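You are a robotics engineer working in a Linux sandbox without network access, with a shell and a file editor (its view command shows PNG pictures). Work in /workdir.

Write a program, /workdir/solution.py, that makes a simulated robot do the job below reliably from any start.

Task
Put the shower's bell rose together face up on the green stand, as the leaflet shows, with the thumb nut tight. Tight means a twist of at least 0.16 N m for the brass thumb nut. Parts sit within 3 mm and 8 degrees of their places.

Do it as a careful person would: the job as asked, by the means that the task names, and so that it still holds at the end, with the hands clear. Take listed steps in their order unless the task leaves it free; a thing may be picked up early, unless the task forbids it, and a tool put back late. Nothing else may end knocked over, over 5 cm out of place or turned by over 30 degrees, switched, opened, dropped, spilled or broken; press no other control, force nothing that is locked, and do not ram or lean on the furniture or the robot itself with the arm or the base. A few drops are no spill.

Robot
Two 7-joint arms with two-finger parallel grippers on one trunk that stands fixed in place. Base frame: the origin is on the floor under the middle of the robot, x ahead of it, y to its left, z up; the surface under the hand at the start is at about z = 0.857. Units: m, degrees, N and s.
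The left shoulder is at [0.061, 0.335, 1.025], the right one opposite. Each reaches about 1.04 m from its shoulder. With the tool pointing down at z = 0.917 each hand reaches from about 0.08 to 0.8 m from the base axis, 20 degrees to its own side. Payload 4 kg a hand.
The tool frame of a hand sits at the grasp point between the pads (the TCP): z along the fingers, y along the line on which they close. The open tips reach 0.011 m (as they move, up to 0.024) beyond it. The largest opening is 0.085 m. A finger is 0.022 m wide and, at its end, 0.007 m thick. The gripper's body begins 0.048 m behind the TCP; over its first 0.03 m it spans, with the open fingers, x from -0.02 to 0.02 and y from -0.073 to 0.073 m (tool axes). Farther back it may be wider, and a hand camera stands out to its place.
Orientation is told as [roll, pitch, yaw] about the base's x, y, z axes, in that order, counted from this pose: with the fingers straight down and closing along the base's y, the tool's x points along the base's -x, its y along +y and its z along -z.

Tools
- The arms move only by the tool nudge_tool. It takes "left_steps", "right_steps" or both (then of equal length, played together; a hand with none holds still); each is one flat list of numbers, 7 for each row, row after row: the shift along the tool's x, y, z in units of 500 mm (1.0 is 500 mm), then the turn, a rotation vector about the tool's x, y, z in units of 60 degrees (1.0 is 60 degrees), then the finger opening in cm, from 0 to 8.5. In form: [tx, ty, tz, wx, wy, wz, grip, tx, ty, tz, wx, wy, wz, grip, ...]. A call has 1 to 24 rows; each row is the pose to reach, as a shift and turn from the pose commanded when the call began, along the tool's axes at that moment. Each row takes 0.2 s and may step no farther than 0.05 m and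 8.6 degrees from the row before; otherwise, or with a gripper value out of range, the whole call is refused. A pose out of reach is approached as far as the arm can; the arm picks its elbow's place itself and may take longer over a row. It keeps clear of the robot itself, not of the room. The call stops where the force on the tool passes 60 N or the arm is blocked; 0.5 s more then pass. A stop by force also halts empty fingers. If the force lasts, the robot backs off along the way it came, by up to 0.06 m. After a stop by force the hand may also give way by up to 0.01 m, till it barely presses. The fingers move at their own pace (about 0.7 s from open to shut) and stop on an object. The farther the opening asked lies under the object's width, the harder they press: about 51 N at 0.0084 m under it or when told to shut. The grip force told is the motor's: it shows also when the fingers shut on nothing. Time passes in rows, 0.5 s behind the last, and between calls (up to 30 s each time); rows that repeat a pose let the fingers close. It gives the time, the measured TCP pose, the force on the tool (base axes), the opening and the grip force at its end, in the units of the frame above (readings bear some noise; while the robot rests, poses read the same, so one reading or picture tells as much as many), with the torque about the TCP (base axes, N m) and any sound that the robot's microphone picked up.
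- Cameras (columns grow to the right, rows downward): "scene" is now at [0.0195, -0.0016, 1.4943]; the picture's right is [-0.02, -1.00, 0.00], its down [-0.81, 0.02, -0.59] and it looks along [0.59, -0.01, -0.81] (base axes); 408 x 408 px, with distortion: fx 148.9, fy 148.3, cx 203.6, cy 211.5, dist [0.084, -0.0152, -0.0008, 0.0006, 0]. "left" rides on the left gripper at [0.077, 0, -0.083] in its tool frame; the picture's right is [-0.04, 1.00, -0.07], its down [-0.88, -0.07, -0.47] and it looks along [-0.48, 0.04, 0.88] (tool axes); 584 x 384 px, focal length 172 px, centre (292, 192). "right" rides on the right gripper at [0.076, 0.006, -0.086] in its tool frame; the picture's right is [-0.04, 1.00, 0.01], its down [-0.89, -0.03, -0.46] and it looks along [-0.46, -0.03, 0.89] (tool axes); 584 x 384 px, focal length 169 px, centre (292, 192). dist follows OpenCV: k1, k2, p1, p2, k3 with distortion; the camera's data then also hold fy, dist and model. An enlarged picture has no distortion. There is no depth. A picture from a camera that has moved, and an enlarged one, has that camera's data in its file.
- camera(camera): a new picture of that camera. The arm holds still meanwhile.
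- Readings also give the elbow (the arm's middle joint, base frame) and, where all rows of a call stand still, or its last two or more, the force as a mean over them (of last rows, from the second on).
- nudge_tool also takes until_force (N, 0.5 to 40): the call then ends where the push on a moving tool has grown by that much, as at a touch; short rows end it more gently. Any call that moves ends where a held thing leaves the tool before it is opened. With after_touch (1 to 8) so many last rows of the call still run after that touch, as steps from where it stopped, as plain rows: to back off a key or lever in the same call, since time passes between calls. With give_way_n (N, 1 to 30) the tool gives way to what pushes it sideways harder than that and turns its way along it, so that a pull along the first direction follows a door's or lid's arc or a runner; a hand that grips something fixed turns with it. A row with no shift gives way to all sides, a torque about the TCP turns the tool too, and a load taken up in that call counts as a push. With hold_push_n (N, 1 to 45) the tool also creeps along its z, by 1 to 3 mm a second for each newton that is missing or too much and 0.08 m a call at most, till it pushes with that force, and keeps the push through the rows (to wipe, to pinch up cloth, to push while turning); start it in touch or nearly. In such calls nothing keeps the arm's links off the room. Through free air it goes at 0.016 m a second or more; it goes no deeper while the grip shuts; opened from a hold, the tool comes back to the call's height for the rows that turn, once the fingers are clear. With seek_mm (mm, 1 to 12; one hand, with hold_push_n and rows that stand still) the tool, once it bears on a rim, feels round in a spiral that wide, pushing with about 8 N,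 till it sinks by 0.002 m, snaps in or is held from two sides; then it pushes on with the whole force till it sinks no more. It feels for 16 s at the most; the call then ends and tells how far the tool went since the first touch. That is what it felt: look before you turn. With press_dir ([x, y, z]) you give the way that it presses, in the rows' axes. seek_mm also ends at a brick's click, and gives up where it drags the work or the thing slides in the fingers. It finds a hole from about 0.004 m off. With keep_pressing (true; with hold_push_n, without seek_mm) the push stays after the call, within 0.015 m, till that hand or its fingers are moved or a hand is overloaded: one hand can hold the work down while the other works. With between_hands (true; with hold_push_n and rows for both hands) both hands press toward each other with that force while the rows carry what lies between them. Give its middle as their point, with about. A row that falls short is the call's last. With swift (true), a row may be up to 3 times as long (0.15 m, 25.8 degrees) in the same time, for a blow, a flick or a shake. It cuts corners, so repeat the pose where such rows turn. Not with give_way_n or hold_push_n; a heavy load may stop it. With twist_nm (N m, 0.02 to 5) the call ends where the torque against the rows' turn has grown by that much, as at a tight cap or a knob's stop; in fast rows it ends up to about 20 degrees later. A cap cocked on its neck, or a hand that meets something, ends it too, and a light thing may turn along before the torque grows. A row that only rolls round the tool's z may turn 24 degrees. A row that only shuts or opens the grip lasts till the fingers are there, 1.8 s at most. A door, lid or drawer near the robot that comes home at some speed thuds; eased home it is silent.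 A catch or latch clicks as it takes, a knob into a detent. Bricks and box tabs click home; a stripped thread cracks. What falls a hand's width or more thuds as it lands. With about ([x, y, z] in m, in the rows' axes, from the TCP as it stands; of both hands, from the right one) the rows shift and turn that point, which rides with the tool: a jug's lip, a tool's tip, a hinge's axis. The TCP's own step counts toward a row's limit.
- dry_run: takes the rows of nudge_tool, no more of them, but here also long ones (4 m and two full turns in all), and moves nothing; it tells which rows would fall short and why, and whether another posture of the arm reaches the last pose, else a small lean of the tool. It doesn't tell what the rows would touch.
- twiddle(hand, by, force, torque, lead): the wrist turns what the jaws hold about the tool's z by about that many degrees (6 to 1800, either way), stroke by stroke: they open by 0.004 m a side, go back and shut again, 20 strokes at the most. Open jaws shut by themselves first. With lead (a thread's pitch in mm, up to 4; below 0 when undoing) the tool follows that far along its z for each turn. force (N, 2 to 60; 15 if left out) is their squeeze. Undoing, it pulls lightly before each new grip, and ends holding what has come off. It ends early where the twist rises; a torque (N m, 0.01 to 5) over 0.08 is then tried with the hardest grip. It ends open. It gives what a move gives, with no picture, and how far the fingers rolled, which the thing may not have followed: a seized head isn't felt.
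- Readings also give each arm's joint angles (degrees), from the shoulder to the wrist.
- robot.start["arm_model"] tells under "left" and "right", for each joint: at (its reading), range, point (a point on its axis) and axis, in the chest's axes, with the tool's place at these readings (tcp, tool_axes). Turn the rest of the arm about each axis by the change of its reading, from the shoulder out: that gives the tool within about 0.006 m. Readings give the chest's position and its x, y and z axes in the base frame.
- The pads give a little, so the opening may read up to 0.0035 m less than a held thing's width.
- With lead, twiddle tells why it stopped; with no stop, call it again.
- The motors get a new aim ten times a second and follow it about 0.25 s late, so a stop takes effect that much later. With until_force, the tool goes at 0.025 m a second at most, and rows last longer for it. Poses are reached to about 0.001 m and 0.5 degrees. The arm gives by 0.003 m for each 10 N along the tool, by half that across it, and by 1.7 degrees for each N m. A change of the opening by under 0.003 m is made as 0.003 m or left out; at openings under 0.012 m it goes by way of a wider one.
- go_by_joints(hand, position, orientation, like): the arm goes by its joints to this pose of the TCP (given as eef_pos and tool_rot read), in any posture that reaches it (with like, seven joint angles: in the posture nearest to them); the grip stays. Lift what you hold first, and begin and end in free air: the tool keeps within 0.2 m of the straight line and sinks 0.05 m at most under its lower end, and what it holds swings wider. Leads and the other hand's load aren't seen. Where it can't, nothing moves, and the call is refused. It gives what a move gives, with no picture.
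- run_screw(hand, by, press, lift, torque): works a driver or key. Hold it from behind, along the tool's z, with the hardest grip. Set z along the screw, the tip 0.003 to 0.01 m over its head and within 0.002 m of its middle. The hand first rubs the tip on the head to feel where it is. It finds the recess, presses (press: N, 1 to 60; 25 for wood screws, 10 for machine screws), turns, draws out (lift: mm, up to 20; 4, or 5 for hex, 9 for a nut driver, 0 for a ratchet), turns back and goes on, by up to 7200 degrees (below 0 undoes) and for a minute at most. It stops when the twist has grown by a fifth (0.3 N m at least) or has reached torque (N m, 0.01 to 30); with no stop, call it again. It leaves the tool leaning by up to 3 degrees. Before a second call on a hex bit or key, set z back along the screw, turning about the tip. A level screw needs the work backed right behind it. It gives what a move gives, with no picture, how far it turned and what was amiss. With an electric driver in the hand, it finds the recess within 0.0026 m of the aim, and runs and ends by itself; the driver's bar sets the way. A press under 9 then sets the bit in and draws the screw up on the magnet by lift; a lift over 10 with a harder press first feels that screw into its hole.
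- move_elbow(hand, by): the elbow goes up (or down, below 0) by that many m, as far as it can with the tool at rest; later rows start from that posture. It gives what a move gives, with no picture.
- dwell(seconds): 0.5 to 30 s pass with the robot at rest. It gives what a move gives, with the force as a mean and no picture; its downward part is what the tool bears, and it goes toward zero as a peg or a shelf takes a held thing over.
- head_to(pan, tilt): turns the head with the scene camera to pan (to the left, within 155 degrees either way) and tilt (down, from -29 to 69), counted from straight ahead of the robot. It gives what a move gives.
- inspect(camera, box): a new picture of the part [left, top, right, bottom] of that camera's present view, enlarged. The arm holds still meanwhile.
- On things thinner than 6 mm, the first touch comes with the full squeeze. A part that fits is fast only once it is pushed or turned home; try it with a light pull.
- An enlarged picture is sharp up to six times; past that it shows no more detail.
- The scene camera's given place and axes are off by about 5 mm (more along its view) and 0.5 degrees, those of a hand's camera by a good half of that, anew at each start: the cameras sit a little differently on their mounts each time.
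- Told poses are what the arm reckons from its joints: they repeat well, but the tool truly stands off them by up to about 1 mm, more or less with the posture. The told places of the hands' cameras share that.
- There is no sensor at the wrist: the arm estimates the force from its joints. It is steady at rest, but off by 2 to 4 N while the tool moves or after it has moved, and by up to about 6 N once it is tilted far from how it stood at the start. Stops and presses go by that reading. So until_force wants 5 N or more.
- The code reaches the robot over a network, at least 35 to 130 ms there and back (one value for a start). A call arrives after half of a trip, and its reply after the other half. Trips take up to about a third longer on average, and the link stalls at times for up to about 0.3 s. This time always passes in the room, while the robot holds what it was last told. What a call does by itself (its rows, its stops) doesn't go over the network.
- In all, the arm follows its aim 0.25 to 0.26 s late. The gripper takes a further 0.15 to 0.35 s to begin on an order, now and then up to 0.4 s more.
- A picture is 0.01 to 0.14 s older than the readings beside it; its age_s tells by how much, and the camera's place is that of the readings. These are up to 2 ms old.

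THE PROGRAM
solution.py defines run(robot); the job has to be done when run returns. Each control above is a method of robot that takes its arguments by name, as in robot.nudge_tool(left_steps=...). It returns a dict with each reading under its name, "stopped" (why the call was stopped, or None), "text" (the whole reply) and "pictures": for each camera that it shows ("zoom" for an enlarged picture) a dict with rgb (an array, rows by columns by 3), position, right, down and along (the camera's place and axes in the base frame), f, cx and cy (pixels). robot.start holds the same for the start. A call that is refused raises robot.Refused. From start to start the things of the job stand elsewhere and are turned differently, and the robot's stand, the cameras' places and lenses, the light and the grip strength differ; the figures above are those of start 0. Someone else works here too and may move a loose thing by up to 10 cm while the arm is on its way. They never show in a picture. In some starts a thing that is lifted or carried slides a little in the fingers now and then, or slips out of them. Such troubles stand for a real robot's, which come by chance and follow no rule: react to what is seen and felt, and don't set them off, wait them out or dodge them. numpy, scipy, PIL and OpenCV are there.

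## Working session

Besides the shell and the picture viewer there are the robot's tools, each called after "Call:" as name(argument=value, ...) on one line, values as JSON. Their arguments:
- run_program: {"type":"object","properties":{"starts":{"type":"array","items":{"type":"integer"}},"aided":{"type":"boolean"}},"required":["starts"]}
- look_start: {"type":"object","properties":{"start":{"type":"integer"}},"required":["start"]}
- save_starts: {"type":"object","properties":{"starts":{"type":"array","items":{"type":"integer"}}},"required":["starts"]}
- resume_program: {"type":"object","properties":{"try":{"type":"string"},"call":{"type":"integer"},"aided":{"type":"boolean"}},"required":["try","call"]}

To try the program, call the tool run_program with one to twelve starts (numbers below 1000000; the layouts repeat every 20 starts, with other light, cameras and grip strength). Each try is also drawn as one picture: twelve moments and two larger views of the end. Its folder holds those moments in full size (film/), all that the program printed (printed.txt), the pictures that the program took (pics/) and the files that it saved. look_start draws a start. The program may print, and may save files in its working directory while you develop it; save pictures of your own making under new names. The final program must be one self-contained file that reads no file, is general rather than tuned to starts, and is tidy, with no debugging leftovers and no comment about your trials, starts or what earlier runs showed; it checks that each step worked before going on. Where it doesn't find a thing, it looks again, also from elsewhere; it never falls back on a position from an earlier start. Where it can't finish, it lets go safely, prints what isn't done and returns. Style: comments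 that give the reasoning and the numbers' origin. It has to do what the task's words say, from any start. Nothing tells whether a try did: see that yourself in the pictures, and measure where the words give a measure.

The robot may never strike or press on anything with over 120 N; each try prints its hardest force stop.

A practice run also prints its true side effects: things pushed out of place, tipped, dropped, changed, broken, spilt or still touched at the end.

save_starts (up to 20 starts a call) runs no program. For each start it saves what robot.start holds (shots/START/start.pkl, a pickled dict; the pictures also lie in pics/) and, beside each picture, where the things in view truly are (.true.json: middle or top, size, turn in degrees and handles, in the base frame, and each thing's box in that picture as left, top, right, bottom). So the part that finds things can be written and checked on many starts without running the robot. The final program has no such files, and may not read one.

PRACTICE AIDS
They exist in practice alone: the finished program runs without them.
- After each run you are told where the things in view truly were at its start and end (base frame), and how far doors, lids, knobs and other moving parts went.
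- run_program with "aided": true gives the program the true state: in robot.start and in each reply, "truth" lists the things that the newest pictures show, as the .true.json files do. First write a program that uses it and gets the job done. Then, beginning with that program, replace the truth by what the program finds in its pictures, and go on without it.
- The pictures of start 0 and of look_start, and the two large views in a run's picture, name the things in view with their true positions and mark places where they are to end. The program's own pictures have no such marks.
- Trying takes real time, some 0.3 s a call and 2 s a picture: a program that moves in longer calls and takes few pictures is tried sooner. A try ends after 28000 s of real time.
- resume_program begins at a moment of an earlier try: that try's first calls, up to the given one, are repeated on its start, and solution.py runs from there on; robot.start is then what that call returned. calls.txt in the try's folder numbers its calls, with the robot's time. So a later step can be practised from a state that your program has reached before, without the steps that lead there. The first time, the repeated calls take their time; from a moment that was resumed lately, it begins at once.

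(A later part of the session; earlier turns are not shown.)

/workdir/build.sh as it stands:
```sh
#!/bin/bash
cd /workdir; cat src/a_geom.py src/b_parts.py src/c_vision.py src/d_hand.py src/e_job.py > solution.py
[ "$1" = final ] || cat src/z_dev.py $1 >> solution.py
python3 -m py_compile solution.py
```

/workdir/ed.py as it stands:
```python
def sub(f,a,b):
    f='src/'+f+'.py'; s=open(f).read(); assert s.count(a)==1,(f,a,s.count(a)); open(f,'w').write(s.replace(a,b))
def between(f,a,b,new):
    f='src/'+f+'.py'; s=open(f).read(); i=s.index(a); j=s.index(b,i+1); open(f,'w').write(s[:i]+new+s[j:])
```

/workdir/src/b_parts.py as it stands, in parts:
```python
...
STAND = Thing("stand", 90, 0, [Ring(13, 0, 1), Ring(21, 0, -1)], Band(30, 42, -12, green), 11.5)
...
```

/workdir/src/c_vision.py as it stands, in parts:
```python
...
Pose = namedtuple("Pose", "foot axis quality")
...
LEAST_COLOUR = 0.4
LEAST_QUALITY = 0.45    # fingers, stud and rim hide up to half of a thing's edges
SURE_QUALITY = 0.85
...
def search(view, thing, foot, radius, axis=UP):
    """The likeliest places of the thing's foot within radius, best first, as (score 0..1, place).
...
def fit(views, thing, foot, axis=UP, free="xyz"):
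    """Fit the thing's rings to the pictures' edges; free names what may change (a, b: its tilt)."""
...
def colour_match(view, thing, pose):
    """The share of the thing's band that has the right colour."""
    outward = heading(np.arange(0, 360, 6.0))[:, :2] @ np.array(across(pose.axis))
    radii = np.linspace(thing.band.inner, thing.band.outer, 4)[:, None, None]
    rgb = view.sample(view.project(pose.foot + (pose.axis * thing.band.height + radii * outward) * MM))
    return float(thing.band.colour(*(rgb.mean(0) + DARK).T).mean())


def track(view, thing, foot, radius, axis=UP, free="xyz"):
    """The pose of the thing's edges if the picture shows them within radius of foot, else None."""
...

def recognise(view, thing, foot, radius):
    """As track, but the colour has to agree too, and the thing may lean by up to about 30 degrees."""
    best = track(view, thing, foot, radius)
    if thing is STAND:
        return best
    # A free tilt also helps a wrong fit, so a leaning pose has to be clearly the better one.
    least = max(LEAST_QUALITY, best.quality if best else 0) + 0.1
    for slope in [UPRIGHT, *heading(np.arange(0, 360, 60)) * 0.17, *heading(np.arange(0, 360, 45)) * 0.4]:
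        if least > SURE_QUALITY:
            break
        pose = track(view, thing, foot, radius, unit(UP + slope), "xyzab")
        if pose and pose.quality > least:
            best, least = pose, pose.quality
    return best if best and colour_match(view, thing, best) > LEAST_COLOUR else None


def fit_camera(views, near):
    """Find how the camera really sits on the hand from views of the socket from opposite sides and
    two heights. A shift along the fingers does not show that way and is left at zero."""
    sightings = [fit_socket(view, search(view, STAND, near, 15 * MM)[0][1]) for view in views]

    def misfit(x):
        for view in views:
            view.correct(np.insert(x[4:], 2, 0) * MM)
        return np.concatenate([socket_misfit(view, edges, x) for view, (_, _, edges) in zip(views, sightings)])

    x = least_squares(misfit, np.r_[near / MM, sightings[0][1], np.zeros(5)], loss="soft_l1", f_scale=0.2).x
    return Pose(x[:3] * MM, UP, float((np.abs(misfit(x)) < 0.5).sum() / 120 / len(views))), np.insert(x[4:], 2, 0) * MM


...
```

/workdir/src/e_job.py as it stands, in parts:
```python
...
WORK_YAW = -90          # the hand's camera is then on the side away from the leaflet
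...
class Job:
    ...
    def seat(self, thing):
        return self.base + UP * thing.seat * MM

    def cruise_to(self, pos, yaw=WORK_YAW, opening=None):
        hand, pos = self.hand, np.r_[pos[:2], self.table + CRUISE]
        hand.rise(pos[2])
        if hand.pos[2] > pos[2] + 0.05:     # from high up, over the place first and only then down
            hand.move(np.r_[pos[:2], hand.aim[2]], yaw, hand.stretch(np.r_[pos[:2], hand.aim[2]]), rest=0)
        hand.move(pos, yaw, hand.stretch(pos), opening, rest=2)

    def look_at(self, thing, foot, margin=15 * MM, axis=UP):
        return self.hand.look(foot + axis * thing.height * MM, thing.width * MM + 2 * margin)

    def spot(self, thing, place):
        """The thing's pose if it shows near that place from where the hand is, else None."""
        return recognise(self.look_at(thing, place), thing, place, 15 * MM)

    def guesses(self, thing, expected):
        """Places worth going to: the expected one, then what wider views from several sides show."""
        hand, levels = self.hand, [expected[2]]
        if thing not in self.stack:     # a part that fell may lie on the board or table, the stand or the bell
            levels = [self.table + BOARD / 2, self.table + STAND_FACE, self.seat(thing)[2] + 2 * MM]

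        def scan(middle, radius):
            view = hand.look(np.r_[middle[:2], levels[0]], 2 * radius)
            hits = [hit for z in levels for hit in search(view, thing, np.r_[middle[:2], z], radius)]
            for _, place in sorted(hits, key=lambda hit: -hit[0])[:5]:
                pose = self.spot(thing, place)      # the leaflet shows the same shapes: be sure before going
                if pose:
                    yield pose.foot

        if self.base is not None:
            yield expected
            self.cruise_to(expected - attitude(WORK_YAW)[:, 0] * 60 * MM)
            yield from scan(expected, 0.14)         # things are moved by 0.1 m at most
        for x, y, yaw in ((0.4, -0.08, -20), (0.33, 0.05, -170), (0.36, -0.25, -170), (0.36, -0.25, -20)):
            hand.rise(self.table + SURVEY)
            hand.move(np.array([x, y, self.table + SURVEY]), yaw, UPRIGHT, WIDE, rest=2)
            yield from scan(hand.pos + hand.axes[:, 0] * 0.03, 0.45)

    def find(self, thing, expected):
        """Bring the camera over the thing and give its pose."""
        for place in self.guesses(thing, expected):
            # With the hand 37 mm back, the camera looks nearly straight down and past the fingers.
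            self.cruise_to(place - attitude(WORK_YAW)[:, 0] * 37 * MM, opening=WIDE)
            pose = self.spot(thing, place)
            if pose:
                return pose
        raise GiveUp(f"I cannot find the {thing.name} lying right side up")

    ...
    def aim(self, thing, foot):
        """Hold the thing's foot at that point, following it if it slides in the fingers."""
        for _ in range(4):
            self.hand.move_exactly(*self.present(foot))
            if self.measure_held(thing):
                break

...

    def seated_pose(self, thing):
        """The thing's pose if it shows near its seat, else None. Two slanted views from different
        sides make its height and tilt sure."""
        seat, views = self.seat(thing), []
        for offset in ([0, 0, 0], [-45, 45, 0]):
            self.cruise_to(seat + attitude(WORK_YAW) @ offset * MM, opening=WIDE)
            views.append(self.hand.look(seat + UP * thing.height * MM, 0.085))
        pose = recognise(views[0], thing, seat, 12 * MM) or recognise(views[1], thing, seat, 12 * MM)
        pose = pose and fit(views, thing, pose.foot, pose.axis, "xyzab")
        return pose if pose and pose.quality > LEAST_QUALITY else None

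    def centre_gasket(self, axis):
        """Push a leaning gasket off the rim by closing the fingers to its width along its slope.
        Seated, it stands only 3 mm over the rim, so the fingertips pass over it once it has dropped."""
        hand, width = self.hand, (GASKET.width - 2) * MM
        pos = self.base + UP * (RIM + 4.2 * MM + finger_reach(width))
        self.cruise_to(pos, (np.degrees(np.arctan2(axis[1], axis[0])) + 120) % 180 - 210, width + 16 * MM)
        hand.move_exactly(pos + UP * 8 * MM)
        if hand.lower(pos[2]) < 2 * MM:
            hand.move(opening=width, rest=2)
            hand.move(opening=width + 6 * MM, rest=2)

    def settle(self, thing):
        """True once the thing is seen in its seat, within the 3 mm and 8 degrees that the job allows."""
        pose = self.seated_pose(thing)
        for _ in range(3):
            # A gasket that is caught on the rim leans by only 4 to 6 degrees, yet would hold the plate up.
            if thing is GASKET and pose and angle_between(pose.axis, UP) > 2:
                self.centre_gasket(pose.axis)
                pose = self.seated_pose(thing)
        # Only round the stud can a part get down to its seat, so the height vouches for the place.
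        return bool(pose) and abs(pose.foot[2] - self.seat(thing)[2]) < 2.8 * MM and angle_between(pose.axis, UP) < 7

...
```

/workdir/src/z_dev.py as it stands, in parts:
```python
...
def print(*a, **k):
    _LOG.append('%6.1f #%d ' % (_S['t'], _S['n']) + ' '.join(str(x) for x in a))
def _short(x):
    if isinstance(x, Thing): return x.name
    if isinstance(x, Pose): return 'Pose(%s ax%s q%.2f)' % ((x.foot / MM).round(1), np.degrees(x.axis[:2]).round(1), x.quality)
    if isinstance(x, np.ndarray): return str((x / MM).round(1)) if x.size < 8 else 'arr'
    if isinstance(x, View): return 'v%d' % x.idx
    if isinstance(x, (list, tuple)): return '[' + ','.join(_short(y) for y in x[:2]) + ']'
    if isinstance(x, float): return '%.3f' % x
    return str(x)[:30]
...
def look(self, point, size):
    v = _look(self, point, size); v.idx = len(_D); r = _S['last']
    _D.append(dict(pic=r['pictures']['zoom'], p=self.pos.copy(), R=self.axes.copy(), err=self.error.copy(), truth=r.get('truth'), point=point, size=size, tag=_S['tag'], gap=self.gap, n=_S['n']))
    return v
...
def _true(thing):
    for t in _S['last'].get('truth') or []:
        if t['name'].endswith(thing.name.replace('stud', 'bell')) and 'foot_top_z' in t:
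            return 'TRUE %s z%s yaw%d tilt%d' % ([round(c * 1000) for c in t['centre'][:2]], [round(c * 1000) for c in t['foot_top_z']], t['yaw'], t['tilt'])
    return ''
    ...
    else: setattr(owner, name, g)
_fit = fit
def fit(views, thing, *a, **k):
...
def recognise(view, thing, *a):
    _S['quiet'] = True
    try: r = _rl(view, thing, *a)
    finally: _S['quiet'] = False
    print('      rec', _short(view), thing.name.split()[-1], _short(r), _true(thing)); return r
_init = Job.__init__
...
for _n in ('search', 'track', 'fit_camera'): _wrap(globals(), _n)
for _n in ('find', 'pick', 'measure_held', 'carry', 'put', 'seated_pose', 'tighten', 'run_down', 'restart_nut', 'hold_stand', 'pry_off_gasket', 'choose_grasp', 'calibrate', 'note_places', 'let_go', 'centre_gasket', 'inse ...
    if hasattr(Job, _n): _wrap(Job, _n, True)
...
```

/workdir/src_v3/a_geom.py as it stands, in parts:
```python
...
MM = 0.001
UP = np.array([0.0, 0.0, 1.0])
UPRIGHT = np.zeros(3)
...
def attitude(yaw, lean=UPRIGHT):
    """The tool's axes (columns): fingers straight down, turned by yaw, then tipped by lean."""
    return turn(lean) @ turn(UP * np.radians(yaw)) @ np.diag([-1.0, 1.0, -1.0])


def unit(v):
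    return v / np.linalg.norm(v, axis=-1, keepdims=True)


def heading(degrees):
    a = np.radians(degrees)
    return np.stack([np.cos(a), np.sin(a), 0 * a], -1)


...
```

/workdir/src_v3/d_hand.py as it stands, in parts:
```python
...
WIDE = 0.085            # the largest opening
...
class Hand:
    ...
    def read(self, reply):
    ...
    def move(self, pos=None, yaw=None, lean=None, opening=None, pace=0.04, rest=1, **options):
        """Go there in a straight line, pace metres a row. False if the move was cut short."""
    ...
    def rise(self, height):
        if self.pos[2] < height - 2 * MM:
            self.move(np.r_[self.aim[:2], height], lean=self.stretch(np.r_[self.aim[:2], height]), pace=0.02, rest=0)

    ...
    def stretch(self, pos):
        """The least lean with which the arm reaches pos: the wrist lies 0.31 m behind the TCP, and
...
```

```bash
cd /workdir && python3 - <<'E'
from ed import *
between('c_vision','def recognise(view','def fit_camera','''def recognise(views, thing, foot, radius):
    """As track, but the thing may lean by up to 30 degrees, and all views and its colour have to agree."""
    if thing is STAND:
        return track(views[0], thing, foot, radius)
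    best = Pose(foot, UP, 0.0)
    slopes = [UPRIGHT, *heading(np.arange(0, 360, 60)) * 0.17, *heading(np.arange(0, 360, 45)) * 0.4]
    for slope, free in [(UPRIGHT, "xyz")] + [(slope, "xyzab") for slope in slopes]:
        for view in views:
            pose = track(view, thing, foot, radius, unit(UP + slope), free)
            pose = pose and fit(views, thing, pose.foot, pose.axis, "xyzab")
            if pose and pose.quality > best.quality and colour_match(view, thing, pose) > LEAST_COLOUR:
                best = pose
            if best.quality > SURE_QUALITY:
                return best
    return best if best.quality > LEAST_QUALITY else None


''')
sub('e_job','''        return recognise(self.look_at(thing, place), thing, place, 15 * MM)
''','''        return recognise([self.look_at(thing, place)], thing, place, 15 * MM)

    def examine(self, thing, place):
        """As spot, but from close by and from two sides, which makes height and tilt sure."""
        views = []
        for offset in ([-45, 45, 0], [0, 0, 0]):
            self.cruise_to(place + attitude(WORK_YAW) @ offset * MM, opening=WIDE)
            views.append(self.look_at(thing, place))
        return recognise(views, thing, place, 15 * MM)
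''')
between('e_job','        def scan(middle, radius):','        if self.base is not None:','''        def scan(middle, radius):
            view, height = hand.look(np.r_[middle[:2], levels[0]], 2 * radius), hand.aim[2]
            hits = [hit for z in levels for hit in search(view, thing, np.r_[middle[:2], z], radius)]
            for _, place in sorted(hits, key=lambda hit: -hit[0])[:5]:
                pose = self.spot(thing, place)
                if pose:        # the leaflet shows the same shapes, but not to a camera straight above
                    hand.rise(height)
                    over = np.r_[(pose.foot - hand.axes[:, 0] * 60 * MM)[:2], height]
                    hand.move(over, lean=hand.stretch(over), rest=2)
                    pose = self.spot(thing, pose.foot)
                if pose:
                    yield pose.foot

''')
between('e_job','''        """Bring the camera over the thing and give its pose."""''','            if pose:\n                return pose','''        for place in self.guesses(thing, expected):
            pose = self.examine(thing, place)
''')
between('e_job','    def seated_pose','    def centre_gasket','')
s=open('src/e_job.py').read().replace('self.seated_pose(thing)','self.examine(thing, self.seat(thing))'); open('src/e_job.py','w').write(s)
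sub('z_dev',"'seated_pose'","'settle'")
between('z_dev','_fit = fit','_rl = ','')
sub('z_dev',"_short(r), _true(thing)); return r","_short(r), _true(thing), 'seated %s' % ((r.foot - _S['job'].seat(thing)) / MM).round(1) if r and 'settle' in _S['tag'] else ''); return r")
sub('z_dev',"print('      rec', _short(view), thing","print('      rec', _short(view[-1]), thing")
E
./build.sh; sed -n 40,105p src/e_job.py
```

```text
    def cruise_to(self, pos, yaw=WORK_YAW, opening=None):
        hand, pos = self.hand, np.r_[pos[:2], self.table + CRUISE]
        hand.rise(pos[2])
        if hand.pos[2] > pos[2] + 0.05:     # from high up, over the place first and only then down
            hand.move(np.r_[pos[:2], hand.aim[2]], yaw, hand.stretch(np.r_[pos[:2], hand.aim[2]]), rest=0)
        hand.move(pos, yaw, hand.stretch(pos), opening, rest=2)

    def look_at(self, thing, foot, margin=15 * MM, axis=UP):
        return self.hand.look(foot + axis * thing.height * MM, thing.width * MM + 2 * margin)

    def spot(self, thing, place):
        """The thing's pose if it shows near that place from where the hand is, else None."""
        return recognise([self.look_at(thing, place)], thing, place, 15 * MM)

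    def examine(self, thing, place):
        """As spot, but from close by and from two sides, which makes height and tilt sure."""
        views = []
        for offset in ([-45, 45, 0], [0, 0, 0]):
            self.cruise_to(place + attitude(WORK_YAW) @ offset * MM, opening=WIDE)
            views.append(self.look_at(thing, place))
        return recognise(views, thing, place, 15 * MM)

    def guesses(self, thing, expected):
        """Places worth going to: the expected one, then what wider views from several sides show."""
        hand, levels = self.hand, [expected[2]]
        if thing not in self.stack:     # a part that fell may lie on the board or table, the stand or the bell
            levels = [self.table + BOARD / 2, self.table + STAND_FACE, self.seat(thing)[2] + 2 * MM]

        def scan(middle, radius):
            view, height = hand.look(np.r_[middle[:2], levels[0]], 2 * radius), hand.aim[2]
            hits = [hit for z in levels for hit in search(view, thing, np.r_[middle[:2], z], radius)]
            for _, place in sorted(hits, key=lambda hit: -hit[0])[:5]:
                pose = self.spot(thing, place)
                if pose:        # the leaflet shows the same shapes, but not to a camera straight above
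                    hand.rise(height)
                    over = np.r_[(pose.foot - hand.axes[:, 0] * 60 * MM)[:2], height]
                    hand.move(over, lean=hand.stretch(over), rest=2)
                    pose = self.spot(thing, pose.foot)
                if pose:
                    yield pose.foot

        if self.base is not None:
            yield expected
            self.cruise_to(expected - attitude(WORK_YAW)[:, 0] * 60 * MM)
            yield from scan(expected, 0.14)         # things are moved by 0.1 m at most
        for x, y, yaw in ((0.4, -0.08, -20), (0.33, 0.05, -170), (0.36, -0.25, -170), (0.36, -0.25, -20)):
            hand.rise(self.table + SURVEY)
            hand.move(np.array([x, y, self.table + SURVEY]), yaw, UPRIGHT, WIDE, rest=2)
            yield from scan(hand.pos + hand.axes[:, 0] * 0.03, 0.45)

    def find(self, thing, expected):
        for place in self.guesses(thing, expected):
            pose = self.examine(thing, place)
            if pose:
                return pose
        raise GiveUp(f"I cannot find the {thing.name} lying right side up")

    def get_ready(self):
        """Park the left hand out of the way and bring both arms into a known posture."""
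        for hand, pos, yaw in ((self.helper, [0.36, 0.4, 1.19], 60), (self.hand, [0.4, -0.08, 1.19], -20)):
            hand.move(np.r_[hand.pos[:2], max(hand.pos[2], TABLE + SURVEY)])
            hand.move(pos)
            hand.take_posture(np.array(pos), yaw)

    def calibrate(self):
        """Measure the stand's place, and on it how the hand's camera really sits."""
```

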